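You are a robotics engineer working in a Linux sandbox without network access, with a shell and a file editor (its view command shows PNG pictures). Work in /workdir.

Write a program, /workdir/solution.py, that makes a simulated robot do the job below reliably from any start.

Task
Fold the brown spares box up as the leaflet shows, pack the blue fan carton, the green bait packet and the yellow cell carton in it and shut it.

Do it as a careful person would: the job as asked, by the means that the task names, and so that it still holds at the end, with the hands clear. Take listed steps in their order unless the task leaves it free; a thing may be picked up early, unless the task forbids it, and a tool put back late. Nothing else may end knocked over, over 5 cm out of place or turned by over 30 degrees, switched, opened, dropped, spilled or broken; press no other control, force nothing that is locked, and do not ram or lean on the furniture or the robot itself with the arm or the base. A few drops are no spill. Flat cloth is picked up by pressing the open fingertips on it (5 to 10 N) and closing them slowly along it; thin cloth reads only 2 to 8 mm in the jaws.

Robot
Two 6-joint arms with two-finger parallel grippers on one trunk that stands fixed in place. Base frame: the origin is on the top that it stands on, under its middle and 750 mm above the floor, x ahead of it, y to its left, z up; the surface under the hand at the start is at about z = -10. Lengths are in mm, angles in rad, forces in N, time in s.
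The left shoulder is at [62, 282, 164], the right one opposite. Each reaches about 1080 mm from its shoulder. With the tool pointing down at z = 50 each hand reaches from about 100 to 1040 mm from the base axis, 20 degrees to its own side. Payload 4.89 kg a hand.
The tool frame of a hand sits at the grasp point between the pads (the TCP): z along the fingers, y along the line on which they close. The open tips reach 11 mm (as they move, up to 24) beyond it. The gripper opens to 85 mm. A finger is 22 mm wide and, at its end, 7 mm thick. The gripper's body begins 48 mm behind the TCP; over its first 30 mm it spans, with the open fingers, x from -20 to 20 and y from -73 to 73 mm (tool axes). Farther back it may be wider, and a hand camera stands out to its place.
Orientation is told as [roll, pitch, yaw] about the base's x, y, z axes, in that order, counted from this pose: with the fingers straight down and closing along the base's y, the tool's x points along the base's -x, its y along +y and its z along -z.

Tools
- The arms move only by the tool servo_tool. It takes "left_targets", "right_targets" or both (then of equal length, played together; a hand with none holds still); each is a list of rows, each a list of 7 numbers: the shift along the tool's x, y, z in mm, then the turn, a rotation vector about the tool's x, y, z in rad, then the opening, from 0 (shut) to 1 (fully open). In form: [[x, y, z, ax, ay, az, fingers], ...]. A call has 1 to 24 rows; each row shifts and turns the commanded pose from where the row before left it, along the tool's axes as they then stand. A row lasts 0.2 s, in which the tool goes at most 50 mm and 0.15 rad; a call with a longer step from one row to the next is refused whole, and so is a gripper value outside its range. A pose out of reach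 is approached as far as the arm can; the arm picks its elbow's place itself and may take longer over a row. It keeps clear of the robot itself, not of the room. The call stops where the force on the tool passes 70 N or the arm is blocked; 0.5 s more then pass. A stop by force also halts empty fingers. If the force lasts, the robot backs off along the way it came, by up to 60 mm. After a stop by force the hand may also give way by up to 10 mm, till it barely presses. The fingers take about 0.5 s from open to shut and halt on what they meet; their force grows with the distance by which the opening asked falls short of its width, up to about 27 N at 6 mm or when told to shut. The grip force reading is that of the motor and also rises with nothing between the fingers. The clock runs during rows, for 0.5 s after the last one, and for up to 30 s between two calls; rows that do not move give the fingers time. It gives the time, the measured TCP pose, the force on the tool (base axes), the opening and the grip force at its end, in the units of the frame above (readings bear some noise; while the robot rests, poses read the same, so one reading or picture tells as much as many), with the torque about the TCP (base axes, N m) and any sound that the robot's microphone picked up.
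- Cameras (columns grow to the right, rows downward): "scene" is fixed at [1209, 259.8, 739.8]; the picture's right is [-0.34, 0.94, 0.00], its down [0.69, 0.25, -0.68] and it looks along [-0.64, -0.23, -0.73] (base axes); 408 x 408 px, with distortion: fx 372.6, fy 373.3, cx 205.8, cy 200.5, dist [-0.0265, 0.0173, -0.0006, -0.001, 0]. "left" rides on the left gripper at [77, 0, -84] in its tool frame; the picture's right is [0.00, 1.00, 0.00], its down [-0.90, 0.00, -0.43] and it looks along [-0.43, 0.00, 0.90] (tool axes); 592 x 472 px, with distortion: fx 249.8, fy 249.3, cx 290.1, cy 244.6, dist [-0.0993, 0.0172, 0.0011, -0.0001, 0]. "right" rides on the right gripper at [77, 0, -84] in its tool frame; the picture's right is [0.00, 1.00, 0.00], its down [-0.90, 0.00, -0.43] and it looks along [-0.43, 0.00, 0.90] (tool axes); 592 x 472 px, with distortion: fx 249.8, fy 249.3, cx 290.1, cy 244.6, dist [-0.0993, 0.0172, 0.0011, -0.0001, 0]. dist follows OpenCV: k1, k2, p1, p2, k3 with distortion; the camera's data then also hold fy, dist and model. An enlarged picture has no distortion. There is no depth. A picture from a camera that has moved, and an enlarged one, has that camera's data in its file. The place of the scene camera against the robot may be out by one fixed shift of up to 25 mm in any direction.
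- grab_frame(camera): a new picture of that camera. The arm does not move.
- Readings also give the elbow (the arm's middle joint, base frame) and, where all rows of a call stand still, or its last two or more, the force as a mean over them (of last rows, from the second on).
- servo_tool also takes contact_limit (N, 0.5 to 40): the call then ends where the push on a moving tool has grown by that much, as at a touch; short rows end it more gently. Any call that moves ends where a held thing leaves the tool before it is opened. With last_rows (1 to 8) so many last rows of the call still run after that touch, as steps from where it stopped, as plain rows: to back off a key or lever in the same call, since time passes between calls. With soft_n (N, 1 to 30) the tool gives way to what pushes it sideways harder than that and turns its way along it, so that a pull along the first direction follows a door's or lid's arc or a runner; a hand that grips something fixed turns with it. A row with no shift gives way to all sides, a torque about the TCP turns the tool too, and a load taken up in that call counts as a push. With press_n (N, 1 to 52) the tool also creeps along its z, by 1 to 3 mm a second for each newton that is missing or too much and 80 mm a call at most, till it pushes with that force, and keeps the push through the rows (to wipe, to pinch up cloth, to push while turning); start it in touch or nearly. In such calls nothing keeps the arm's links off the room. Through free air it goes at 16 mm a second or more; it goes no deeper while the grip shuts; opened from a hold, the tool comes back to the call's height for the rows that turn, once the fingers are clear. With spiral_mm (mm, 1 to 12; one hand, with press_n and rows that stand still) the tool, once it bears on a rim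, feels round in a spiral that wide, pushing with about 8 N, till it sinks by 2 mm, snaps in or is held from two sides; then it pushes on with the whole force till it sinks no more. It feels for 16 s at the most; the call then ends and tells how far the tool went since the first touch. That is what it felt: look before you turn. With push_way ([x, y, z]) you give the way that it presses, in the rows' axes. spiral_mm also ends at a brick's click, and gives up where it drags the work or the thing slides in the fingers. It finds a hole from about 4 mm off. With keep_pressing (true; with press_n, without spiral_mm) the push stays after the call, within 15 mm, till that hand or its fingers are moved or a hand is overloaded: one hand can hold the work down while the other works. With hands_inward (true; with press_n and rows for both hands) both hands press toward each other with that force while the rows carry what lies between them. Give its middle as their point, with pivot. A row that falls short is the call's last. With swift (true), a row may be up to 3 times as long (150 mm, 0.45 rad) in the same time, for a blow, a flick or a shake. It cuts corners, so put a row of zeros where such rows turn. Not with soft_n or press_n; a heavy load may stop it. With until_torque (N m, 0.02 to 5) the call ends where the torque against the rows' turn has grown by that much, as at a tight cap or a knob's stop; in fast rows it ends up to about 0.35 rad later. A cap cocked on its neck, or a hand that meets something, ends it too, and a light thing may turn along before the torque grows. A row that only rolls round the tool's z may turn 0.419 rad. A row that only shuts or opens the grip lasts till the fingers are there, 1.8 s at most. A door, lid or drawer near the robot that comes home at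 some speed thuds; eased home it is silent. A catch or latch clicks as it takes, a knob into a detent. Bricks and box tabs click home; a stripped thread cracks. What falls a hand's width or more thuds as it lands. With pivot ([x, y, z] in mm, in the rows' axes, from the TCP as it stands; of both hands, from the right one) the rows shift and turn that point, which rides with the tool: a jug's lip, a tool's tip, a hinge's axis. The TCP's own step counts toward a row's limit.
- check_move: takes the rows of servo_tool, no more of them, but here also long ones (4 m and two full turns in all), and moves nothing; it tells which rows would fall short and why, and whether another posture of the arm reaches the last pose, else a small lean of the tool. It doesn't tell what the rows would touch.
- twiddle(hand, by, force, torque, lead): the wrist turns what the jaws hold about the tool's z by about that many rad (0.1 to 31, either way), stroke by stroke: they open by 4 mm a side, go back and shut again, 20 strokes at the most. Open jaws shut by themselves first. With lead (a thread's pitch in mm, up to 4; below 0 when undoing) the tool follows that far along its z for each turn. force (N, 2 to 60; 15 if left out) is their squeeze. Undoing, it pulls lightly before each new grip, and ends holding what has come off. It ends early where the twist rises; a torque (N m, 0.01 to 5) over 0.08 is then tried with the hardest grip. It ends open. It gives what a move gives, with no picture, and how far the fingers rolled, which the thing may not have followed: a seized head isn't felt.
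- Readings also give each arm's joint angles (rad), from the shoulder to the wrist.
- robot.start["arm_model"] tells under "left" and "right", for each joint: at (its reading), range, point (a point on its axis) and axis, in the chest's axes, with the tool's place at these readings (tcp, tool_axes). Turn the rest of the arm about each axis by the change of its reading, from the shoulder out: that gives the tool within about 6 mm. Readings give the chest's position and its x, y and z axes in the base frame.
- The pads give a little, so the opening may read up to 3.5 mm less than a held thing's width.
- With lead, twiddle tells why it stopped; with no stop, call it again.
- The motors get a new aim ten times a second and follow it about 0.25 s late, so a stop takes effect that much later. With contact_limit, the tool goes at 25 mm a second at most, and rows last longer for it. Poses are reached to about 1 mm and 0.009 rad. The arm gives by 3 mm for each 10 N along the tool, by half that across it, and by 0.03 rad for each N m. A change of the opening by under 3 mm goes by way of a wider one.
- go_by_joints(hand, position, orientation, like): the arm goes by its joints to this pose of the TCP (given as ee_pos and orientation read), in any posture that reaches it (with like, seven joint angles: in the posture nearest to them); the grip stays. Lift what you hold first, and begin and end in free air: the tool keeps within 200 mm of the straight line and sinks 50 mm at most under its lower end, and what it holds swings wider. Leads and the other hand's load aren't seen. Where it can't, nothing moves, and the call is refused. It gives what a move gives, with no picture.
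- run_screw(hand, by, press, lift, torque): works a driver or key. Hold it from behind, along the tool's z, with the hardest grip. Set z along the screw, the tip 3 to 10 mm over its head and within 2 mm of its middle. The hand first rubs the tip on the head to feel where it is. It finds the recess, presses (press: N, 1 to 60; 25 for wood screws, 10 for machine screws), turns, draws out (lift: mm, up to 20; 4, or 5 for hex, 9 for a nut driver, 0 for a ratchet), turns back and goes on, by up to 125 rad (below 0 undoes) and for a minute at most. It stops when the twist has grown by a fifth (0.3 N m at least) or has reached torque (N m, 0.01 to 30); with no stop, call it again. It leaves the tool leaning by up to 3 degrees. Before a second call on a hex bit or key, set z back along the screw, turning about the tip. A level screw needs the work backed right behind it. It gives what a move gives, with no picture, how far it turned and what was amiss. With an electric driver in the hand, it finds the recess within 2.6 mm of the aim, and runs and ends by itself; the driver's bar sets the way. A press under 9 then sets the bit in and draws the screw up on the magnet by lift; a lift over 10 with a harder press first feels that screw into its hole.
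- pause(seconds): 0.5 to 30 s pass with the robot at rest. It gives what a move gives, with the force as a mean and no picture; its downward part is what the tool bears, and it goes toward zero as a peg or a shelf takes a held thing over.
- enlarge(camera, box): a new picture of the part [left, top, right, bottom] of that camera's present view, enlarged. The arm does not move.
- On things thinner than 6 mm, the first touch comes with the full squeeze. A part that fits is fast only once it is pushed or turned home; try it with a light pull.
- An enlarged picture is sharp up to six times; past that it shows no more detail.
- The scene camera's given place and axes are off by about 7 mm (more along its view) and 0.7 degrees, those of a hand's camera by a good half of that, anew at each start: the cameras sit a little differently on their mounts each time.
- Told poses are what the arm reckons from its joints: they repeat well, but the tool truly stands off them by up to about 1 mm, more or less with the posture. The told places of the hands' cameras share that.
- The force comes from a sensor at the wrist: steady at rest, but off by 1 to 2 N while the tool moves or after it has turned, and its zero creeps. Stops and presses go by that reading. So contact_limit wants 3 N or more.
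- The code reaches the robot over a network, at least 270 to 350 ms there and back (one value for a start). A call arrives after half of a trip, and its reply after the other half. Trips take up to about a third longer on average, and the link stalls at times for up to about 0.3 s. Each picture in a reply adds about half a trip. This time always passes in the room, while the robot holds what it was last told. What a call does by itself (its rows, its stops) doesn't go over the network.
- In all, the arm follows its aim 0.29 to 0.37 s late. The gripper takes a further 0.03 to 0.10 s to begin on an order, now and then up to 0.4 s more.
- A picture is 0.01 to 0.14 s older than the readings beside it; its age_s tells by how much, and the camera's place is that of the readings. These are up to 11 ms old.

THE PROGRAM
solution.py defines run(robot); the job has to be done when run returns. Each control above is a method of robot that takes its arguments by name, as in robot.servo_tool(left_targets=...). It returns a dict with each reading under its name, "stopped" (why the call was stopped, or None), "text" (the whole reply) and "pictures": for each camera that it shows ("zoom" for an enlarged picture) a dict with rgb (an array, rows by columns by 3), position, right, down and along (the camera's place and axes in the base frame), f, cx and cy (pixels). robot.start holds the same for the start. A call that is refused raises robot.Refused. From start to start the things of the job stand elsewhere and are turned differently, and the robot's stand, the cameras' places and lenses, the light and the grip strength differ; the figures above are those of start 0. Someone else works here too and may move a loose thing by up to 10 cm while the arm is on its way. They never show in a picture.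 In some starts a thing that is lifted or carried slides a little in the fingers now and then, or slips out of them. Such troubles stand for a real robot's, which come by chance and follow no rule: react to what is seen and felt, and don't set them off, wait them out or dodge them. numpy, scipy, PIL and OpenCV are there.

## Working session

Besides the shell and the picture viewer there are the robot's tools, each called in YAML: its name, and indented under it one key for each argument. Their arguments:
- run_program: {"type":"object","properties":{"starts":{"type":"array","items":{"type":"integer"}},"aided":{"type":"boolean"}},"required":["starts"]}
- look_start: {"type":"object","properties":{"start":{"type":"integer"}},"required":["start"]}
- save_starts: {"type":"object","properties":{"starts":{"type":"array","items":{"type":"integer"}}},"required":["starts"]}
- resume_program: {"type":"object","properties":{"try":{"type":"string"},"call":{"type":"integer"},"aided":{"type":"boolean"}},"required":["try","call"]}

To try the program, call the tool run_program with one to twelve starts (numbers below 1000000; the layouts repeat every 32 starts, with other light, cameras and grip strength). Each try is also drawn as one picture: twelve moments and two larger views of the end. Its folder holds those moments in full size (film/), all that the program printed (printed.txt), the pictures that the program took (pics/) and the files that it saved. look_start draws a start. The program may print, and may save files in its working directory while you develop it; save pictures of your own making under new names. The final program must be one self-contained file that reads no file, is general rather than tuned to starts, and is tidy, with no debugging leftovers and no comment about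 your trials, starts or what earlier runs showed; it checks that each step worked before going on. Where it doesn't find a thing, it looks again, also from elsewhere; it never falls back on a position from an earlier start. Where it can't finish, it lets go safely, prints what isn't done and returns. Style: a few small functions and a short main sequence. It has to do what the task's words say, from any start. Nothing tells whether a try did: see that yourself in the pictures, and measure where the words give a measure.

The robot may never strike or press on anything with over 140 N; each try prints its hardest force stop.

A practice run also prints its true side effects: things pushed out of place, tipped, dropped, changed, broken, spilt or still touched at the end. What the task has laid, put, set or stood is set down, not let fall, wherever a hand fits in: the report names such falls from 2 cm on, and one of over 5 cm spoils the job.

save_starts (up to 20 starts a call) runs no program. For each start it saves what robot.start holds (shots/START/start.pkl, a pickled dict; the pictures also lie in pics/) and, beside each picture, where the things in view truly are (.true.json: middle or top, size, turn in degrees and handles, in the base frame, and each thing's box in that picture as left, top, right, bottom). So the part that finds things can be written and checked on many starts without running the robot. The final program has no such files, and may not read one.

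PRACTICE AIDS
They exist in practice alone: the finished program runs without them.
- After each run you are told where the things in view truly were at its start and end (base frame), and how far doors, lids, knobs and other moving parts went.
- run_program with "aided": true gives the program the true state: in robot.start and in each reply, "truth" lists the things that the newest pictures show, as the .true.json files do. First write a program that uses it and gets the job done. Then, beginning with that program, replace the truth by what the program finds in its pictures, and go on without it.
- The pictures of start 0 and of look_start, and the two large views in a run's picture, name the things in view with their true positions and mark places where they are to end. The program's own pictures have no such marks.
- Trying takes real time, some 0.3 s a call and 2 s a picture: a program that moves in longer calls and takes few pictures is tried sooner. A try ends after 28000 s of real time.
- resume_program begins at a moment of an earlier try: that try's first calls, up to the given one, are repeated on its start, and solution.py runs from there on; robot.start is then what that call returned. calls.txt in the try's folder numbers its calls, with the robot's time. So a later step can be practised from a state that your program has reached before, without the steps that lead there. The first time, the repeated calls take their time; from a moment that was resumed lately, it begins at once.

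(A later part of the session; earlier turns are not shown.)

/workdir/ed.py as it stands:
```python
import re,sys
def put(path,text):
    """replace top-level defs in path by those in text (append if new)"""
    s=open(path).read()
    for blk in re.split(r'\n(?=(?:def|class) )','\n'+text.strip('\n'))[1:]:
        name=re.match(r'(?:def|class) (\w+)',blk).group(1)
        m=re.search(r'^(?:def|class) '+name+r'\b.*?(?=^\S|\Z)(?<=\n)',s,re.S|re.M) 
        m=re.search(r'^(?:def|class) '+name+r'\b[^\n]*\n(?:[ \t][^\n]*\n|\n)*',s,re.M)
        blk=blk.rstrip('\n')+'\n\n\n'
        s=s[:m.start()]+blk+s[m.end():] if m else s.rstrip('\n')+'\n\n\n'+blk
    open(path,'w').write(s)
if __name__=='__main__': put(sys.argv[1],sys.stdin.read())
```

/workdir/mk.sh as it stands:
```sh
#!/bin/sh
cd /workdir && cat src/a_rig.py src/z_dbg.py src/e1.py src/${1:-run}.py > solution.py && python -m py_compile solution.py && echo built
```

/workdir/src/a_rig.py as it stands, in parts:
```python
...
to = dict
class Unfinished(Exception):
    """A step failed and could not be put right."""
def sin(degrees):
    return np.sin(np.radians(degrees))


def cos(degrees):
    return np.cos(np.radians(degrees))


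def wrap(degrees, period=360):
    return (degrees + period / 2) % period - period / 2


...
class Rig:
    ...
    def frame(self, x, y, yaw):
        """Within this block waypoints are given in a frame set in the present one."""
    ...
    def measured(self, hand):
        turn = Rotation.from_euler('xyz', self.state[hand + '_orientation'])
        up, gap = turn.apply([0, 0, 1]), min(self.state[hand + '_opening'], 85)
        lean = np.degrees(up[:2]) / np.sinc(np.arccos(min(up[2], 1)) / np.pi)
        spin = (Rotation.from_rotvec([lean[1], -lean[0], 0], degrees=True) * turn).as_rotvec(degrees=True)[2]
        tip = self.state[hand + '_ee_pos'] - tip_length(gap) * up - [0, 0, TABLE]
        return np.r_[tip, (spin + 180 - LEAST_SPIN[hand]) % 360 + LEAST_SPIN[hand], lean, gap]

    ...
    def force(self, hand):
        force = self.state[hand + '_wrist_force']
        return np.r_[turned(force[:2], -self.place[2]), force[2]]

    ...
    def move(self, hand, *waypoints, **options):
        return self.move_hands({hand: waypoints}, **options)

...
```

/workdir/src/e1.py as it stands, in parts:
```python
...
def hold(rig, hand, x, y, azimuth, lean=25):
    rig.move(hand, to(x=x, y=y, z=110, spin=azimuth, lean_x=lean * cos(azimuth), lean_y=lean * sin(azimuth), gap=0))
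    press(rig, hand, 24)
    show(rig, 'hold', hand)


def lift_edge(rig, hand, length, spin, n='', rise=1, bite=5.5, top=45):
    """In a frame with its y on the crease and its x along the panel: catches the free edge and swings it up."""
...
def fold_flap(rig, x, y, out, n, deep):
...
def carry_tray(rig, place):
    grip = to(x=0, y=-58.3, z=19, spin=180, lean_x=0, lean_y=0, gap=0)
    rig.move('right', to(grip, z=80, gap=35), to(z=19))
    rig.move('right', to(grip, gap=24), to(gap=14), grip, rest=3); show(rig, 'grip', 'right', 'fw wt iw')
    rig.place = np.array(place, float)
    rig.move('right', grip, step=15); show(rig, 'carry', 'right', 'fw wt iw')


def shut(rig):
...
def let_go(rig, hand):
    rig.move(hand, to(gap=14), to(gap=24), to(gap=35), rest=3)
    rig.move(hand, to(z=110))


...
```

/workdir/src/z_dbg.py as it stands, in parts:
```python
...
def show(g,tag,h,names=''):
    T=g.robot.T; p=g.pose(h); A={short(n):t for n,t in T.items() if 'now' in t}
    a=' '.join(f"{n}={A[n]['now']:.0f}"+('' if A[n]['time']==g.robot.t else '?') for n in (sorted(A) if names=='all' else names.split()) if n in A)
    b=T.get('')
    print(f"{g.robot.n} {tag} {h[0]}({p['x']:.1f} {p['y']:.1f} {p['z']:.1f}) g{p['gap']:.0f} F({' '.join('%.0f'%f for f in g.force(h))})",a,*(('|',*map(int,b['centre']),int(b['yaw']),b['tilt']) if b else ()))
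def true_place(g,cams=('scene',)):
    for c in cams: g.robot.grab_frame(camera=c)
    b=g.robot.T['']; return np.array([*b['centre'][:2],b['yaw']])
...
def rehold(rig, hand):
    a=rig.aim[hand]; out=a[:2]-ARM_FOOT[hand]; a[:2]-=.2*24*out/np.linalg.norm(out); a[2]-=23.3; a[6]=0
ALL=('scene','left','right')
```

resume_program:
  try: "039_start25"
  call: 150
  aided: true

```text
start 25: the program ran to its end; ended at 502 s after 55 calls; force stops 0; side effects: spares box inner is still touched; picture: runs/042_start25/film.png
truly, at the start (base frame, mm): brown spares box middle [703.0, 31.0, -8.0], turned -90.0 degrees; blue fan carton middle [313.0, -34.0, 11.0], turned -82.0 degrees; brown spares box inside top [704.0, 31.0, -7.0], turned -90.0 degrees; green bait packet middle [397.0, -18.0, 11.0], turned -79.0 degrees; yellow cell carton middle [480.0, -2.0, 12.0], turned -76.0 degrees; brown spares box right front ear middle [615.0, -73.0, -8.0], turned to -0.0 degrees (shut 90.0, open 0.0); brown spares box left front ear middle [616.0, 135.0, -8.0], turned to -0.0 degrees (shut 90.0, open 0.0); narrow parts board middle [397.0, -18.0, -4.0], turned -79.0 degrees; brown spares box left side middle [703.0, 135.0, -8.0], turned to -0.0 degrees (shut 90.0, open 0.0); brown spares box right side middle [702.0, -73.0, -8.0], turned to -0.0 degrees (shut 90.0, open 0.0); brown spares box inner wall middle [567.0, 31.0, -8.0], turned to 0.0 degrees (shut 90.0, open 0.0); brown spares box wall top middle [592.0, 31.0, -8.0], turned to -0.0 degrees (shut 90.0, open 0.0); brown spares box front wall middle [618.0, 31.0, -8.0], turned to -0.0 degrees (shut 90.0, open 0.0); box leaflet middle [864.0, -276.0, 123.0], turned 174.0 degrees; brown spares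 box left back ear middle [787.0, 135.0, -8.0], turned to 0.0 degrees (shut 90.0, open 0.0); brown spares box right back ear middle [786.0, -73.0, -8.0], turned to 0.0 degrees (shut 90.0, open 0.0)
truly, at the end (base frame, mm): brown spares box middle [718.0, 117.0, -6.0], turned -21.0 degrees; blue fan carton middle [313.0, -34.0, 11.0], turned -82.0 degrees; green bait packet middle [397.0, -18.0, 11.0], turned -79.0 degrees; yellow cell carton middle [480.0, -2.0, 12.0], turned -76.0 degrees; brown spares box inner wall middle [694.0, 55.0, 35.0], turned to 46.8 degrees (shut 90.0, open 0.0); brown spares box lid middle [742.0, 180.0, 88.0], turned to 52.5 degrees (shut 90.0, open 0.0); brown spares box wall top middle [686.0, 33.0, 27.0], turned to 74.3 degrees (shut 90.0, open 0.0); brown spares box front wall middle [691.0, 45.0, 8.0], turned to 49.8 degrees (shut 90.0, open 0.0); brown spares box left front ear middle [649.0, 81.0, 13.0], turned to 91.4 degrees (shut 90.0, open 0.0); brown spares box right front ear middle [746.0, 44.0, 13.0], turned to 91.1 degrees (shut 90.0, open 0.0); brown spares box lid flap middle [730.0, 149.0, 132.0], turned to 103.3 degrees (shut 90.0, open 0.0); brown spares box left lid wing middle [668.0, 191.0, 86.0], turned to 102.9 degrees (shut 90.0, open 0.0); brown spares box back wall middle [745.0, 186.0, 16.0], turned to 54.0 degrees (shut 90.0, open 0.0); brown spares box right lid wing middle [805.0, 139.0, 86.0], turned to 102.9 degrees (shut 90.0, open 0.0); brown spares box left back ear middle [685.0, 185.0, 18.0], turned to 102.1 degrees (shut 90.0, open 0.0); brown spares box right back ear middle [789.0, 145.0, 18.0], turned to 102.1 degrees (shut 90.0, open 0.0)
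truly, parts that move: brown spares box right front ear turns from 90 (shut) to 0 (open) degrees: -0 at the start, -0 to 126.6 on the way, 91.1 at the end; brown spares box left front ear turns from 90 (shut) to 0 (open) degrees: -0 at the start, -0 to 126.8 on the way, 91.4 at the end; brown spares box left side turns from 90 (shut) to 0 (open) degrees: -0 at the start, -0 to 89.8 on the way, 87.8 at the end; brown spares box right side turns from 90 (shut) to 0 (open) degrees: -0 at the start, -0 to 89.8 on the way, 88.7 at the end; brown spares box inner wall turns from 90 (shut) to 0 (open) degrees: 0 at the start, 0 to 118.9 on the way, 46.8 at the end; brown spares box wall top turns from 90 (shut) to 0 (open) degrees: -0 at the start, -0 to 81.9 on the way, 74.3 at the end; brown spares box front wall turns from 90 (shut) to 0 (open) degrees: -0 at the start, -0 to 90.7 on the way, 49.8 at the end; brown spares box left back ear turns from 90 (shut) to 0 (open) degrees: 0 at the start, 0 to 170.3 on the way, 102.1 at the end
 -19 1
22 (15, 37) l(38.2 0.2 29.9) g0 F(40 -0 -8) bw=14 l=90 lf=103? llw=103 rlw=103 lbe=72 rbe=73 ls=89? | 719 126 -4 -19 4
23 (-2, 39) l(30.3 0.1 33.6) g0 F(62 0 -5) bw=16 l=89 lf=103? llw=103 rlw=103 lbe=73 rbe=74 ls=89? | 717 119 -4 -19 5
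25 rel l(43.4 -0.2 24.1) g0 F(5 -0 2) bw=21 l=89 lf=123? llw=110 rlw=110 lbe=88 rbe=88 ls=89? | 720 132 -9 -20 0
31 end l(-0.9 235.0 51.9) g0 F(-1 1 -2) bw=23? fw=52 iw=65 l=47 lbe=78 lf=103 lfe=85 llw=103 ls=87 rbe=79 rfe=85 rlw=110? rs=88 wt=53 | 715 118 -8 -20 0
33 top r(-0.2 -66.6 49.0) g0 F(-3 -7 24) ls=88 fw=50 wt=68 iw=49 | 715 119 -4 -20 4
38 (90, 36, 55) l(65.6 -0.1 71.9) g85 F(1 0 -1) bw=20 l=60 lf=103? llw=103 rlw=103 lbe=79 rbe=79 ls=88? | 719 125 8 -20 16
39 (60, 36, 55) l(35.8 -0.1 72.3) g85 F(2 -1 -0) bw=22 l=86 lf=103? llw=103 rlw=103 lbe=80 rbe=80 ls=88? | 718 124 11 -20 19
40 (30, 36, 55) l(7.4 0.1 73.7) g85 F(4 0 3) bw=54 l=72 lf=103 llw=106 rlw=103? lbe=124 rbe=124 ls=88? | 719 125 11 -20 19
41 (15, 36, 55) l(-7.3 -0.1 72.9) g85 F(3 0 2) bw=65 l=69 lf=103 llw=115 rlw=103? lbe=134 rbe=134 ls=88? | 719 125 12 -20 19
42 (-3, 36, 55) l(-25.8 -0.4 73.3) g85 F(3 -0 0) bw=73 l=68 lf=103 llw=124 rlw=103? lbe=138 rbe=138 ls=88? | 719 125 13 -20 20
43 (-3, 28, 50) l(-29.7 -0.3 62.3) g85 F(1 0 1) bw=78 l=74 lf=103 llw=138 rlw=103? lbe=140 rbe=140 ls=88? | 719 126 12 -20 19
44 (-3, 22, 45) l(-32.1 -0.4 56.1) g85 F(1 2 4) bw=86 l=73 lf=107 llw=132 rlw=103? lbe=155 rbe=155 ls=88? | 719 126 11 -20 19
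45 (-3, 18, 40) l(-31.9 -0.6 54.6) g85 F(8 2 16) bw=93 l=66 lf=112 llw=124 rlw=103? lbe=162 rbe=162 ls=88? | 720 127 9 -20 17
46 (-3, 16, 35) l(-31.8 -1.0 56.5) g85 F(12 6 30) bw=93 l=67 lf=112 llw=122 rlw=103? lbe=163 rbe=163 ls=88? | 720 126 9 -20 17
47 (-3, 16, 30) l(-32.9 -1.8 59.3) g85 F(17 9 42) bw=93 l=67 lf=113 llw=121 rlw=103? lbe=164 rbe=164 ls=88? | 720 125 11 -21 18
48 (-3, 16, 25) l(-34.9 -2.3 62.2) g85 F(16 9 51) bw=93 l=67 lf=115 llw=119 rlw=103? lbe=165 rbe=165 ls=88? | 720 123 12 -21 20
49 (-1, 13, 22) l(-35.7 -3.2 62.9) g85 F(13 12 63) bw=93 l=68 lf=117 llw=118 rlw=103? lbe=166 rbe=166 ls=88? | 721 123 13 -21 21
51 rel l(-26.8 -2.3 48.3) g85 F(4 -6 12) bw=93 l=68 lf=123 llw=112 rlw=112 lbe=170 rbe=170? ls=88? | 718 116 -8 -21 0
52 rel l(30.2 -0.3 101.9) g85 F(-0 -0 -1) bw=54 l=52 lf=103 llw=103 rlw=103 lbe=102 rbe=170? ls=88? | 718 116 -6 -21 2
55 end l(-4.4 91.6 101.9) g85 F(0 -0 -1) bw=54 fw=50 iw=47 l=52 lbe=102 lf=103 lfe=92 llw=103 ls=88? rbe=102 rfe=92 rlw=103 rs=89? wt=74 | 718 117 -6 -21 3
```

```bash
cd /workdir && head -20 runs/042_start25/printed.txt
```

```text
7 grip r(-0.7 -54.4 23.0) g10 F(-1 0 0) wt=82 iw=99 | 717 23 -8 -20 0
8 carry r(-0.9 -54.5 22.5) g10 F(-1 -2 4) wt=82 iw=99 | 720 134 -8 -20 0
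13 (144, 10) l(150.7 0.0 1.8) g0 F(1 0 -3) bw=0? l=4 lf=103 llw=103 rlw=103 lbe=69? rbe=71 ls=90 | 720 134 -8 -20 0
14 (135, 42) l(141.4 -0.0 34.5) g0 F(1 0 -4) bw=0? l=15 lf=103 llw=103 rlw=103 lbe=69? rbe=71 ls=90 | 720 135 -8 -20 1
15 (120, 66) l(126.3 0.4 58.4) g0 F(2 -0 -4) bw=0? l=29 lf=103 llw=103 rlw=103 lbe=69? rbe=71 ls=89 | 720 135 -8 -20 1
16 (104, 84) l(111.1 0.1 75.9) g0 F(2 0 -4) bw=9 l=42 lf=103 llw=103 rlw=103 lbe=69? rbe=71? ls=89 | 720 135 -8 -20 1
17 (78, 51) l(85.8 -0.2 44.2) g0 F(4 0 -2) bw=9 l=43 lf=103 llw=103 rlw=103 lbe=69? rbe=71? ls=89 | 720 134 -8 -20 0
18 (52, 19) l(61.3 0.2 11.3) g0 F(7 0 -4) bw=9 l=38 lf=103 llw=103 rlw=103 lbe=70 rbe=71 ls=89? | 720 133 -8 -20 0
19 (44, 19) l(56.1 0.3 11.0) g0 F(13 0 -4) bw=10 l=45 lf=103 llw=103 rlw=103 lbe=70 rbe=72 ls=89? | 719 131 -8 -20 0
20 (36, 19) l(46.8 0.2 13.0) g0 F(12 0 -1) bw=11 l=91 lf=103? llw=103 rlw=103 lbe=70 rbe=72 ls=89? | 719 131 -8 -20 0
21 (28, 28) l(43.8 0.7 19.6) g0 F(24 -0 -7) bw=12 l=90 lf=103? llw=103 rlw=103 lbe=71 rbe=72 ls=89? | 719 129 -7 -19 1
22 (15, 37) l(38.2 0.2 29.9) g0 F(40 -0 -8) bw=14 l=90 lf=103? llw=103 rlw=103 lbe=72 rbe=73 ls=89? | 719 126 -4 -19 4
23 (-2, 39) l(30.3 0.1 33.6) g0 F(62 0 -5) bw=16 l=89 lf=103? llw=103 rlw=103 lbe=73 rbe=74 ls=89? | 717 119 -4 -19 5
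25 rel l(43.4 -0.2 24.1) g0 F(5 -0 2) bw=21 l=89 lf=123? llw=110 rlw=110 lbe=88 rbe=88 ls=89? | 720 132 -9 -20 0
31 end l(-0.9 235.0 51.9) g0 F(-1 1 -2) bw=23? fw=52 iw=65 l=47 lbe=78 lf=103 lfe=85 llw=103 ls=87 rbe=79 rfe=85 rlw=110? rs=88 wt=53 | 715 118 -8 -20 0
33 top r(-0.2 -66.6 49.0) g0 F(-3 -7 24) ls=88 fw=50 wt=68 iw=49 | 715 119 -4 -20 4
38 (90, 36, 55) l(65.6 -0.1 71.9) g85 F(1 0 -1) bw=20 l=60 lf=103? llw=103 rlw=103 lbe=79 rbe=79 ls=88? | 719 125 8 -20 16
39 (60, 36, 55) l(35.8 -0.1 72.3) g85 F(2 -1 -0) bw=22 l=86 lf=103? llw=103 rlw=103 lbe=80 rbe=80 ls=88? | 718 124 11 -20 19
40 (30, 36, 55) l(7.4 0.1 73.7) g85 F(4 0 3) bw=54 l=72 lf=103 llw=106 rlw=103? lbe=124 rbe=124 ls=88? | 719 125 11 -20 19
41 (15, 36, 55) l(-7.3 -0.1 72.9) g85 F(3 0 2) bw=65 l=69 lf=103 llw=115 rlw=103? lbe=134 rbe=134 ls=88? | 719 125 12 -20 19
```

```bash
cd /workdir
python ed.py src/e1.py <<'E'
def fold_ear(rig, hand, s, e, angle=140, lean=(-12, 4)):
    n = 'lr'[s > 0] + 'fb'[e > 0] + 'e'
    def finger(a, r=36):
        """Beside the ear when that is turned in by a."""
        off = 1.5 + 11 * abs(sin(a)) + 9 * abs(cos(a))
        return to(x=s * (82 - r * sin(a) + off * cos(a)), y=e * (58.3 + r * cos(a) + off * sin(a)))
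    rig.move(hand, to(x=s * 122, y=e * 72, z=70, spin=90 * e, lean_x=lean[0] * s, lean_y=lean[1] * e, gap=0), to(z=7 + lean[1] / 5))
    rig.move(hand, *[finger(a) for a in np.linspace(-20, angle, 9)], step=8)
    rig.robot.pause(seconds=4); show(rig, 'ear', hand, n + ' ls rs')
    rig.move(hand, *[finger(a) for a in np.linspace(angle, 50, 5)], to(z=70), step=15); show(rig, 'rel', hand, n + ' ls rs')

def raise_back(rig):
    N='bw l lf llw rlw lbe rbe ls'
    def corner(u, z, lean=45): return to(x=u + 11 * cos(lean), z=z - 11 * sin(lean), lean_x=lean)
    with rig.frame(0, 61.6, 90):
        rig.move('left', to(corner(185, 70), y=0, spin=0, lean_y=0, gap=0), corner(175, -22), corner(146, -20))
        for w in ((144, 10), (135, 42), (120, 66), (100, 88), (70, 62), (45, 45), (25, 32), (15, 37), (-2, 39)):
            rig.move('left', corner(*w), step=10); show(rig, w, 'left', N)
            if rig.force('left')[0] > 15: raise Unfinished('back wall')
        rig.robot.pause(seconds=8)
        rig.move('left', corner(35, 30), step=10); show(rig, 'rel', 'left', N)
        rig.move('left', corner(150, 60))
E
cat >> src/z_dbg.py <<'E'
def resync(rig):
    rig.robot.pause(seconds=.5)
    for h in rig.aim:
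        if np.linalg.norm(rig.state[h+'_wrist_force'])<5: rig.aim[h][:6]=rig.measured(h)[:6]
E
cat > src/run.py <<'E'
def main(rig):
    rehold(rig,'left'); rig.place = true_place(rig, ALL)
    rig.move('right', to(gap=14), to(gap=0), rest=3)
    rig.move('left', to(z=120), to(y=100)); rig.aim['left'][:6]=rig.measured('left')[:6]
    for s in (1, -1): fold_ear(rig, 'left', s, 1, 158, (0, 22))
    let_go(rig, 'right')
    carry_tray(rig, (720, 20, -20)); let_go(rig, 'right')
    rig.place = true_place(rig)
    rig.move('left', to(x=130, y=200, z=120))
    hold(rig, 'right', 0, 135, 270, 30)
    rig.place = true_place(rig)
    fold_flap(rig, 77, 178, 0, 'rlw', 12)
    fold_flap(rig, -77, 178, 180, 'llw', 12)
    fold_flap(rig, 0, 219.8, 90, 'tf lf', 8)
    rig.move('right', to(z=110)); rig.move('left', to(y=380, z=150)); resync(rig)
    rig.place = true_place(rig)
    carry_tray(rig, (720, 130, -20))
    rig.place = true_place(rig, ALL)
    raise_back(rig)
    let_go(rig, 'right')
    rig.place = true_place(rig, ALL); show(rig, 'end', 'left', 'all')
    shut(rig)
    rig.place = true_place(rig, ALL); show(rig, 'end', 'left', 'all')
E
./mk.sh
```

```text
built
```

resume_program:
  try: "038_start25"
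  call: 105
  aided: true

```text
start 25: the program ran to its end; ended at 532 s after 100 calls; force stops 0; side effects: spares box front is still touched; spares box roll is still touched; spares box lid is still touched; picture: runs/043_start25/film.png
truly, at the start (base frame, mm): brown spares box middle [703.0, 31.0, -8.0], turned -90.0 degrees; blue fan carton middle [313.0, -34.0, 11.0], turned -82.0 degrees; brown spares box inside top [704.0, 31.0, -7.0], turned -90.0 degrees; green bait packet middle [397.0, -18.0, 11.0], turned -79.0 degrees; yellow cell carton middle [480.0, -2.0, 12.0], turned -76.0 degrees; brown spares box right front ear middle [615.0, -73.0, -8.0], turned to -0.0 degrees (shut 90.0, open 0.0); brown spares box left front ear middle [616.0, 135.0, -8.0], turned to -0.0 degrees (shut 90.0, open 0.0); narrow parts board middle [397.0, -18.0, -4.0], turned -79.0 degrees; brown spares box left side middle [703.0, 135.0, -8.0], turned to -0.0 degrees (shut 90.0, open 0.0); brown spares box right side middle [702.0, -73.0, -8.0], turned to -0.0 degrees (shut 90.0, open 0.0); brown spares box inner wall middle [567.0, 31.0, -8.0], turned to 0.0 degrees (shut 90.0, open 0.0); brown spares box wall top middle [592.0, 31.0, -8.0], turned to -0.0 degrees (shut 90.0, open 0.0); brown spares box front wall middle [618.0, 31.0, -8.0], turned to -0.0 degrees (shut 90.0, open 0.0); box leaflet middle [864.0, -276.0, 123.0], turned 174.0 degrees; brown spares box left back ear middle [787.0, 135.0, -8.0], turned to 0.0 degrees (shut 90.0, open 0.0); brown spares box right back ear middle [786.0, -73.0, -8.0], turned to 0.0 degrees (shut 90.0, open 0.0)
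truly, at the end (base frame, mm): brown spares box middle [720.0, 130.0, -8.0], turned -20.0 degrees; blue fan carton middle [313.0, -34.0, 11.0], turned -82.0 degrees; green bait packet middle [397.0, -18.0, 11.0], turned -79.0 degrees; yellow cell carton middle [480.0, -2.0, 12.0], turned -76.0 degrees; brown spares box wall top middle [700.0, 76.0, 37.0], turned to 81.6 degrees (shut 90.0, open 0.0); brown spares box lid middle [745.0, 196.0, 81.0], turned to 54.9 degrees (shut 90.0, open 0.0); brown spares box front wall middle [699.0, 72.0, 14.0], turned to 90.5 degrees (shut 90.0, open 0.0); brown spares box inner wall middle [702.0, 79.0, 15.0], turned to 97.4 degrees (shut 90.0, open 0.0); brown spares box lid flap middle [733.0, 164.0, 125.0], turned to 102.8 degrees (shut 90.0, open 0.0); brown spares box left front ear middle [650.0, 93.0, 14.0], turned to 90.0 degrees (shut 90.0, open 0.0); brown spares box left lid wing middle [669.0, 206.0, 79.0], turned to 99.0 degrees (shut 90.0, open 0.0); brown spares box right lid wing middle [809.0, 154.0, 79.0], turned to 98.0 degrees (shut 90.0, open 0.0); brown spares box back wall middle [746.0, 200.0, 10.0], turned to 53.7 degrees (shut 90.0, open 0.0); brown spares box left back ear middle [688.0, 204.0, 14.0], turned to 88.5 degrees (shut 90.0, open 0.0); brown spares box right back ear middle [793.0, 165.0, 14.0], turned to 88.5 degrees (shut 90.0, open 0.0); brown spares box right side middle [797.0, 101.0, 14.0], turned to 89.7 degrees (shut 90.0, open 0.0)
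truly, parts that move: brown spares box right front ear turns from 90 (shut) to 0 (open) degrees: -0 at the start, -0 to 89.6 on the way, 89.6 at the end; brown spares box left front ear turns from 90 (shut) to 0 (open) degrees: -0 at the start, -0 to 90.1 on the way, 90 at the end; brown spares box left side turns from 90 (shut) to 0 (open) degrees: -0 at the start, -0 to 89.9 on the way, 89.7 at the end; brown spares box right side turns from 90 (shut) to 0 (open) degrees: -0 at the start, -0 to 89.9 on the way, 89.7 at the end; brown spares box inner wall turns from 90 (shut) to 0 (open) degrees: 0 at the start, 0 to 99.5 on the way, 97.4 at the end; brown spares box wall top turns from 90 (shut) to 0 (open) degrees: -0 at the start, -0 to 82 on the way, 81.6 at the end; brown spares box front wall turns from 90 (shut) to 0 (open) degrees: -0 at the start, -0 to 90.6 on the way, 90.5 at the end; brown spares box left back ear turns from 90 (shut) to 0 (open) degrees: 0 at the start, 0 to 155.5 on the way, 88.5 at the end
(15, 37) l(26.6 -0.2 30.5) g0 F(9 1 1) bw=61 l=-10 lf=136 llw=99 rlw=98 lbe=90 rbe=92 ls=90? | 719 127 -8 -20 0
67 (-2, 39) l(9.2 -0.2 33.0) g0 F(8 1 4) bw=86 l=-37 lf=144 llw=99 rlw=98 lbe=90 rbe=92 ls=90? | 719 127 -8 -20 0
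69 rel l(42.0 0.3 20.5) g0 F(0 0 -3) bw=57 l=-15 lf=135 llw=99 rlw=98 lbe=90 rbe=92 ls=90? | 720 130 -8 -20 0
75 end l(-0.2 218.7 51.4) g0 F(-0 1 -3) bw=43 fw=89 iw=98 l=-17 lbe=90? lf=103 lfe=90 llw=99 ls=90 rbe=92 rfe=90? rlw=98 rs=90 wt=81 | 720 130 -8 -20 0
77 top r(1.3 -69.1 42.9) g0 F(1 -1 15) ls=90 fw=90 wt=81 iw=98 | 720 130 -8 -20 0
82 (90, 36, 55) l(65.8 0.5 69.7) g85 F(1 0 -2) bw=78 l=-10 lf=103 llw=99 rlw=98 lbe=90 rbe=92 ls=90? | 720 130 -8 -20 0
83 (60, 36, 55) l(35.8 0.3 70.4) g85 F(1 0 -1) bw=91 l=-7 lf=103 llw=99 rlw=98 lbe=90 rbe=92 ls=90? | 720 130 -8 -20 0
84 (30, 36, 55) l(6.6 0.4 70.7) g85 F(2 0 -2) bw=91 l=18 lf=103 llw=99 rlw=98 lbe=90 rbe=92 ls=90? | 720 130 -7 -20 1
85 (15, 36, 55) l(-8.3 0.2 70.4) g85 F(2 1 -1) bw=91 l=28 lf=103 llw=99 rlw=98 lbe=91 rbe=92 ls=90? | 720 130 -7 -20 2
86 (-3, 36, 55) l(-24.5 0.8 71.5) g85 F(6 -1 -1) bw=91 l=38 lf=103 llw=99 rlw=98 lbe=92 rbe=92 ls=90? | 721 130 -6 -20 2
87 (-3, 28, 50) l(-26.9 -0.1 62.0) g85 F(7 -1 2) bw=91 l=48 lf=103 llw=99 rlw=98 lbe=93 rbe=93 ls=90? | 721 130 -8 -20 0
88 (-3, 22, 45) l(-29.1 -0.4 54.3) g85 F(9 1 5) bw=91 l=58 lf=103 llw=99 rlw=98 lbe=93 rbe=93 ls=90? | 721 130 -8 -20 0
89 (-3, 18, 40) l(-30.7 -0.5 48.4) g85 F(10 1 5) bw=91 l=66 lf=103 llw=99 rlw=98 lbe=94 rbe=94 ls=90? | 721 130 -8 -20 0
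90 (-3, 16, 35) l(-33.9 -0.2 43.1) g85 F(7 -0 4) bw=91 l=73 lf=103 llw=99 rlw=98 lbe=94 rbe=94 ls=90? | 721 130 -8 -20 0
  ! 91 ['stopped in row 1 (left hand): the held thing left the tool; the commanded pose is now the measured one']
92 (-3, 16, 30) l(-36.8 -0.6 39.0) g85 F(7 1 2) bw=91 l=80 lf=103 llw=99 rlw=98 lbe=93 rbe=94 ls=90? | 721 130 -8 -20 0
93 (-3, 16, 25) l(-38.4 -0.8 35.7) g85 F(8 0 2) bw=91 l=85 lf=103 llw=99 rlw=98 lbe=93 rbe=94 ls=90? | 721 130 -8 -20 0
94 (-1, 13, 22) l(-39.1 -0.8 31.9) g85 F(5 2 5) bw=91 l=89 lf=103 llw=99 rlw=98 lbe=93 rbe=94 ls=90? | 721 129 -8 -20 0
96 rel l(-29.2 0.0 40.3) g85 F(-0 0 -1) bw=86 l=85 lf=103 llw=99 rlw=98 lbe=89 rbe=89 ls=90? | 720 130 -8 -20 0
97 rel l(30.3 -0.1 99.9) g85 F(-0 -0 -2) bw=54 l=55 lf=103 llw=99 rlw=98 lbe=88 rbe=88 ls=90? | 720 130 -8 -20 0
100 end l(0.1 91.9 99.9) g85 F(0 -0 -2) bw=54 fw=90 iw=97 l=55 lbe=88 lf=103 lfe=90 llw=99 ls=90? rbe=88 rfe=90? rlw=98 rs=90 wt=82 | 720 130 -8 -20 0
```

```bash
cd /workdir && head -32 runs/043_start25/printed.txt
```

```text
8 ear l(55.9 30.5 10.2) g0 F(-1 1 -2) rbe=159 ls=90 rs=90 | 719 130 -8 -20 0
9 rel l(64.8 94.0 69.0) g0 F(-0 1 -3) rbe=92 ls=90 rs=90 | 719 130 -8 -20 0
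12 ear l(-54.2 31.3 11.0) g0 F(0 2 -2) lbe=156 ls=90 rs=90 | 719 130 -8 -20 0
13 rel l(-63.9 94.8 69.1) g0 F(-0 1 -3) lbe=91 ls=90 rs=90 | 719 130 -8 -20 0
17 grip r(-0.1 -58.3 18.5) g10 F(-1 -0 0) fw=90 wt=81 iw=99 | 719 130 -8 -20 0
18 carry r(-0.9 -58.0 18.5) g10 F(-1 0 0) fw=90 wt=81 iw=99 | 720 21 -8 -20 0
25 hold r(-0.3 134.9 7.4) g0 F(3 4 37)  | 720 21 -8 -20 0
28 edge l(48.7 0.9 0.4) g0 F(8 -1 4) rlw=0 | 720 21 -8 -20 0
29 top l(38.6 1.7 24.3) g0 F(11 -0 3) rlw=41 | 720 20 -8 -20 0
32 over l(-23.2 1.3 12.6) g0 F(1 1 1) rlw=164 | 720 20 -8 -20 0
33 rel l(22.2 0.7 78.2) g0 F(-1 -0 -1) rlw=98 | 720 20 -8 -20 0
35 edge l(48.0 -1.6 -4.4) g0 F(15 -1 2) llw=0? | 720 20 -8 -20 0
36 top l(35.3 -1.1 20.0) g0 F(10 -2 3) llw=0? | 720 20 -8 -20 0
39 over l(-25.2 -1.1 11.7) g0 F(2 -0 1) llw=166 | 720 20 -8 -20 0
40 rel l(20.7 -1.0 79.0) g0 F(1 0 -1) llw=99 | 720 20 -8 -20 0
42 edge l(46.5 -0.4 -4.8) g0 F(4 0 -2) lf=0 | 720 20 -8 -20 0
43 top l(35.8 -0.4 21.8) g0 F(10 2 1) lf=46 | 720 19 -8 -20 0
46 over l(-25.8 -0.9 8.0) g0 F(2 1 -1) lf=172 | 720 19 -8 -20 0
47 rel l(20.4 -0.8 78.9) g0 F(0 1 -3) lf=103 | 720 19 -8 -20 0
53 grip r(0.1 -58.6 19.4) g10 F(-1 0 0) fw=90 wt=82 iw=99 | 717 18 -8 -20 0
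54 carry r(0.9 -58.4 19.3) g10 F(-1 0 0) fw=90 wt=82 iw=99 | 720 130 -8 -20 0
59 (144, 10) l(152.0 -0.2 1.8) g0 F(1 0 -3) bw=-0? l=4 lf=103 llw=99 rlw=98 lbe=90? rbe=92 ls=90 | 720 130 -8 -20 0
60 (135, 42) l(142.8 -0.3 34.0) g0 F(1 0 -3) bw=-0? l=9 lf=103 llw=99 rlw=98 lbe=90? rbe=92 ls=90 | 720 130 -7 -20 1
61 (120, 66) l(128.0 -0.3 57.1) g0 F(2 1 -3) bw=-0? l=12 lf=103 llw=99 rlw=98 lbe=90? rbe=92 ls=90 | 720 130 -7 -20 1
62 (100, 88) l(107.6 0.1 79.8) g0 F(2 0 -3) bw=-0? l=12 lf=103 llw=99 rlw=98 lbe=90? rbe=92 ls=90 | 720 130 -7 -20 1
63 (70, 62) l(77.9 0.1 53.4) g0 F(2 0 -3) bw=31 l=19 lf=103 llw=99 rlw=98 lbe=90? rbe=92? ls=90 | 720 130 -8 -20 1
64 (45, 45) l(53.6 0.4 36.4) g0 F(4 -0 -2) bw=38 l=14 lf=103 llw=99 rlw=98 lbe=90 rbe=92 ls=90? | 720 130 -8 -20 1
65 (25, 32) l(37.3 -0.5 27.3) g0 F(11 1 3) bw=48 l=4 lf=128 llw=99 rlw=98 lbe=90 rbe=92 ls=90? | 719 127 -8 -20 0
66 (15, 37) l(26.6 -0.2 30.5) g0 F(9 1 1) bw=61 l=-10 lf=136 llw=99 rlw=98 lbe=90 rbe=92 ls=90? | 719 127 -8 -20 0
67 (-2, 39) l(9.2 -0.2 33.0) g0 F(8 1 4) bw=86 l=-37 lf=144 llw=99 rlw=98 lbe=90 rbe=92 ls=90? | 719 127 -8 -20 0
69 rel l(42.0 0.3 20.5) g0 F(0 0 -3) bw=57 l=-15 lf=135 llw=99 rlw=98 lbe=90 rbe=92 ls=90? | 720 130 -8 -20 0
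75 end l(-0.2 218.7 51.4) g0 F(-0 1 -3) bw=43 fw=89 iw=98 l=-17 lbe=90? lf=103 lfe=90 llw=99 ls=90 rbe=92 rfe=90? rlw=98 rs=90 wt=81 | 720 130 -8 -20 0
```

```bash
cd /workdir
python ed.py src/e1.py <<'E'
def fold_flap(rig):
    n='lf'
    with rig.frame(0, 219.8, 90):
        c = lift_edge(rig, 'left', 36.2, 0, n, bite=6.5)
        rig.move('left', *[to(x=c + u, z=z) for u, z in ((18, 27), (0, 27), (-6, 27))], step=5)
        rig.robot.grab_frame(camera='left'); show(rig, 'over', 'left', n)
        rig.move('left', to(x=c + 35, z=20), to(x=c + 50, z=80), step=8); show(rig, 'rel', 'left', n)

def fold_wing(rig, s):
    n = 'lr'[s > 0] + 'lw'
    with rig.frame(77 * s, 178, 90 - 90 * s):
        c = lift_edge(rig, 'left', 37, min((0, 180), key=lambda a: abs(wrap(a + rig.place[2] - 110))), n, bite=6.5)
        rig.move('left', *[to(x=c + u, z=z) for u, z in ((18, 29), (0, 29), (-12, 28), (-24, 22), (-32, 14), (-36, 12))], step=5)
        rig.robot.pause(seconds=8); show(rig, 'over', 'left', n)
        rig.move('left', to(x=c - 10, z=32), to(x=c + 10, z=36), to(z=80), step=8); show(rig, 'rel', 'left', n)

def raise_back(rig):
    N='bw l lf llw rlw lbe rbe ls'
    def corner(u, z, lean=45): return to(x=u + 11 * cos(lean), z=z - 11 * sin(lean), lean_x=lean)
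    with rig.frame(0, 61.6, 90):
        rig.move('left', to(corner(205, 70), y=0, spin=0, lean_y=0, gap=0), corner(195, -22), corner(150, -22))
        for a in (0, 15, 30, 45, 60, 75, 90, 100):
            rig.move('left', corner(143 * cos(a), 143 * sin(a)), step=10); show(rig, a, 'left', N)
            if rig.force('left')[0] > 15: raise Unfinished('back wall')
        rig.robot.pause(seconds=8)
        rig.move('left', *[corner(143 * cos(a), 143 * sin(a)) for a in (80, 60, 40)], corner(200, 80), step=15); show(rig, 'rel', 'left', N)

def shut(rig):
    N='bw l lf llw rlw lbe rbe fw wt'
    rig.move('right', to(z=130), to(x=0, y=-65, z=110, spin=270, lean_x=0, lean_y=-27, gap=0), to(z=53))
    rig.move('right', to(z=45), to(y=-67, z=36), step=4, rest=1); show(rig, 'top', 'right', 'ls fw wt iw')
    def lower(u, z, lean): return to(y=61.6 + u - 42.5 * cos(lean), z=z + 42.5 * sin(lean), lean_y=lean)
    def upper(u, z, lean=55): return lower(u + 85 * cos(lean), z - 85 * sin(lean), lean)
    rig.move('left', to(upper(190, 90), x=0, spin=180, lean_x=0, gap=85))
    for c in ALL: rig.robot.grab_frame(camera=c)
    for w in (upper(105, 85), upper(65, 110), upper(25, 120), upper(-15, 118), lower(-1, 36, 55), lower(-1, 28, 50), lower(-1, 24, 46)):
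        rig.move('left', w, step=10); show(rig, '', 'left', N)
    rig.move('right', to(z=50), step=4)
    rig.move('right', to(y=-100, z=60), to(y=-95, z=80, lean_y=-5)); show(rig, 'free', 'left', N)
    for w in (to(y=-79, z=79), to(y=-73, z=68), to(y=-67, z=57), to(y=-62, z=50)):
        rig.move('right', w, step=4); show(rig, 'tuck', 'right', N)
    for w in ((-2, 18, 40), (-2, 16, 35), (-2, 16, 31)):
        rig.move('left', lower(*w), step=4); show(rig, w, 'left', N); show(rig, 'tuck', 'right')
    rig.move('right', to(y=-90, z=55), step=8)
    for w in ((-2, 16, 25), (-1, 13, 22), (-1, 10, 20)):
        rig.move('left', lower(*w), step=4); show(rig, w, 'left', N)
    rig.robot.pause(seconds=8)
    rig.move('left', lower(10, 22, 25), step=3); show(rig, 'rel', 'left', N)
    rig.move('left', lower(60, 70, 45), step=10); show(rig, 'rel', 'left', N)
    rig.robot.pause(seconds=20)
E
cat > src/run.py <<'E'
def main(rig):
    rehold(rig,'right'); rig.place = true_place(rig, ALL)
    fold_flap(rig)
    rig.move('right', to(z=110)); rig.move('left', to(y=380, z=150)); resync(rig)
    rig.place = true_place(rig)
    carry_tray(rig, (720, 130, -20))
    rig.place = true_place(rig, ALL)
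    raise_back(rig)
    let_go(rig, 'right')
    rig.place = true_place(rig, ALL); show(rig, 'end', 'left', 'all')
    shut(rig)
    rig.place = true_place(rig, ALL); show(rig, 'end', 'left', 'all')
E
./mk.sh
```

```text
built
```

resume_program:
  try: "043_start25"
  call: 145
  aided: true

```text
start 25: the program ran to its end; ended at 561 s after 69 calls; force stops 0; side effects: none; picture: runs/044_start25/film.png
truly, at the start (base frame, mm): brown spares box middle [703.0, 31.0, -8.0], turned -90.0 degrees; blue fan carton middle [313.0, -34.0, 11.0], turned -82.0 degrees; brown spares box inside top [704.0, 31.0, -7.0], turned -90.0 degrees; green bait packet middle [397.0, -18.0, 11.0], turned -79.0 degrees; yellow cell carton middle [480.0, -2.0, 12.0], turned -76.0 degrees; brown spares box right front ear middle [615.0, -73.0, -8.0], turned to -0.0 degrees (shut 90.0, open 0.0); brown spares box left front ear middle [616.0, 135.0, -8.0], turned to -0.0 degrees (shut 90.0, open 0.0); narrow parts board middle [397.0, -18.0, -4.0], turned -79.0 degrees; brown spares box left side middle [703.0, 135.0, -8.0], turned to -0.0 degrees (shut 90.0, open 0.0); brown spares box right side middle [702.0, -73.0, -8.0], turned to -0.0 degrees (shut 90.0, open 0.0); brown spares box inner wall middle [567.0, 31.0, -8.0], turned to 0.0 degrees (shut 90.0, open 0.0); brown spares box wall top middle [592.0, 31.0, -8.0], turned to -0.0 degrees (shut 90.0, open 0.0); brown spares box front wall middle [618.0, 31.0, -8.0], turned to -0.0 degrees (shut 90.0, open 0.0); box leaflet middle [864.0, -276.0, 123.0], turned 174.0 degrees; brown spares box left back ear middle [787.0, 135.0, -8.0], turned to 0.0 degrees (shut 90.0, open 0.0); brown spares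 box right back ear middle [786.0, -73.0, -8.0], turned to 0.0 degrees (shut 90.0, open 0.0)
truly, at the end (base frame, mm): brown spares box middle [715.0, 120.0, -8.0], turned -20.0 degrees; blue fan carton middle [313.0, -34.0, 11.0], turned -82.0 degrees; brown spares box inside top [716.0, 121.0, -7.0], turned -20.0 degrees; green bait packet middle [397.0, -18.0, 11.0], turned -79.0 degrees; yellow cell carton middle [480.0, -2.0, 12.0], turned -76.0 degrees; brown spares box wall top middle [695.0, 65.0, 37.0], turned to 81.8 degrees (shut 90.0, open 0.0); brown spares box front wall middle [694.0, 62.0, 14.0], turned to 89.4 degrees (shut 90.0, open 0.0); brown spares box inner wall middle [697.0, 68.0, 15.0], turned to 97.2 degrees (shut 90.0, open 0.0); brown spares box left front ear middle [646.0, 83.0, 14.0], turned to 89.6 degrees (shut 90.0, open 0.0); brown spares box lid middle [718.0, 126.0, 33.0], turned to 95.9 degrees (shut 90.0, open 0.0); brown spares box back wall middle [737.0, 179.0, 14.0], turned to 87.5 degrees (shut 90.0, open 0.0); brown spares box left lid wing middle [647.0, 150.0, 17.0], turned to 98.5 degrees (shut 90.0, open 0.0); brown spares box right lid wing middle [788.0, 99.0, 17.0], turned to 97.6 degrees (shut 90.0, open 0.0); brown spares box left side middle [639.0, 148.0, 14.0], turned to 89.8 degrees (shut 90.0, open 0.0); brown spares box right side middle [792.0, 92.0, 14.0], turned to 89.8 degrees (shut 90.0, open 0.0); narrow parts board middle [397.0, -18.0, -4.0], turned -79.0 degrees
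truly, parts that move: brown spares box right front ear turns from 90 (shut) to 0 (open) degrees: -0 at the start, -0 to 89.6 on the way, 89.6 at the end; brown spares box left front ear turns from 90 (shut) to 0 (open) degrees: -0 at the start, -0 to 90 on the way, 89.6 at the end; brown spares box left side turns from 90 (shut) to 0 (open) degrees: -0 at the start, -0 to 89.9 on the way, 89.8 at the end; brown spares box right side turns from 90 (shut) to 0 (open) degrees: -0 at the start, -0 to 89.9 on the way, 89.8 at the end; brown spares box inner wall turns from 90 (shut) to 0 (open) degrees: 0 at the start, 0 to 99.5 on the way, 97.2 at the end; brown spares box wall top turns from 90 (shut) to 0 (open) degrees: -0 at the start, -0 to 81.9 on the way, 81.8 at the end; brown spares box front wall turns from 90 (shut) to 0 (open) degrees: -0 at the start, -0 to 90.6 on the way, 89.4 at the end; brown spares box left back ear turns from 90 (shut) to 0 (open) degrees: 0 at the start, 0 to 155.5 on the way, 89.4 at the end
f=52 llw=99 rlw=98 lbe=90 rbe=92 fw=90 wt=82 | 719 131 -8 -20 0
45  l(-0.1 70.1 83.7) g85 F(-0 2 -1) bw=91 l=12 lf=52 llw=99 rlw=98 lbe=90 rbe=92 fw=90 wt=82 | 719 131 -7 -20 1
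46  l(-0.3 36.4 71.3) g85 F(-0 4 -1) bw=91 l=39 lf=52 llw=99 rlw=98 lbe=91 rbe=92 fw=91 wt=82 | 719 131 -7 -20 2
47  l(0.6 34.1 63.0) g85 F(0 5 4) bw=91 l=48 lf=52 llw=99 rlw=98 lbe=92 rbe=92 fw=90 wt=82 | 719 131 -8 -20 0
48  l(0.5 31.9 56.7) g85 F(2 5 2) bw=91 l=56 lf=52 llw=99 rlw=98 lbe=92 rbe=92 fw=90 wt=82 | 719 131 -8 -20 0
50 free l(0.0 30.2 55.3) g85 F(-1 0 0) bw=91 l=55 lf=52 llw=99 rlw=98 lbe=92 rbe=92 fw=89 wt=82 | 718 126 -8 -20 0
51 tuck r(0.0 -79.7 79.7) g0 F(3 -3 -0) bw=90 l=55 lf=57 llw=99 rlw=98 lbe=91 rbe=92 fw=89 wt=82 | 718 126 -8 -20 0
52 tuck r(0.0 -73.4 68.1) g0 F(1 -3 1) bw=90 l=55 lf=78 llw=99 rlw=98 lbe=91 rbe=92 fw=89 wt=82 | 718 126 -8 -20 0
53 tuck r(-0.2 -66.6 57.6) g0 F(2 -1 0) bw=90 l=57 lf=93 llw=99 rlw=98 lbe=91 rbe=92 fw=89 wt=82 | 718 127 -8 -20 0
54 tuck r(-0.3 -60.9 50.7) g0 F(2 -2 1) bw=90 l=58 lf=98 llw=99 rlw=98 lbe=91 rbe=92 fw=89 wt=82 | 719 129 -8 -20 0
55 (-2, 18, 40) l(-0.0 27.7 47.1) g85 F(-1 4 4) bw=91 l=66 lf=106 llw=99 rlw=98 lbe=91 rbe=92 fw=89 wt=82 | 719 129 -8 -20 0
55 tuck r(-0.1 -61.5 49.1) g0 F(2 -2 -0)  | 719 129 -8 -20 0
56 (-2, 16, 35) l(0.8 25.3 41.5) g85 F(-2 2 2) bw=91 l=74 lf=109 llw=99 rlw=98 lbe=91 rbe=92 fw=89 wt=82 | 719 128 -9 -20 0
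56 tuck r(-0.2 -61.5 49.5) g0 F(3 -2 -2)  | 719 128 -9 -20 0
57 (-2, 16, 31) l(0.6 23.7 39.3) g85 F(1 4 4) bw=88 l=80 lf=106 llw=99 rlw=98 lbe=91 rbe=92 fw=89 wt=82 | 719 128 -8 -20 0
57 tuck r(-0.1 -61.6 49.2) g0 F(2 -3 -2)  | 719 128 -8 -20 0
  ! 58 ['stopped in row 4 (left hand): the held thing left the tool; the commanded pose is now the measured one']
60 (-2, 16, 25) l(0.6 21.4 35.0) g85 F(0 -1 0) bw=87 l=88 lf=90 llw=99 rlw=98 lbe=89 rbe=89 fw=89 wt=82 | 715 119 -8 -20 0
61 (-1, 13, 22) l(0.3 21.8 29.4) g85 F(-0 1 0) bw=87 l=94 lf=85 llw=98 rlw=98 lbe=89 rbe=89 fw=89 wt=82 | 715 119 -8 -20 0
62 (-1, 10, 20) l(0.3 21.4 27.7) g85 F(-0 1 6) bw=88 l=96 lf=84 llw=98 rlw=98 lbe=90 rbe=90 fw=89 wt=82 | 715 119 -8 -20 0
64 rel l(-0.1 33.1 40.4) g85 F(0 -0 -2) bw=88 l=96 lf=84 llw=98 rlw=98 lbe=89 rbe=89 fw=89 wt=82 | 715 120 -8 -20 0
65 rel l(0.1 91.7 100.6) g85 F(0 -0 -2) bw=88 l=96 lf=84 llw=98 rlw=98 lbe=89 rbe=89 fw=89 wt=82 | 715 120 -8 -20 0
69 end l(0.1 103.4 100.6) g85 F(0 -0 -2) bw=88 fw=89 iw=97 l=96 lbe=89 lf=84 lfe=90 llw=98 ls=90 rbe=89 rlw=98 rs=90 wt=82 | 715 120 -8 -20 0
```

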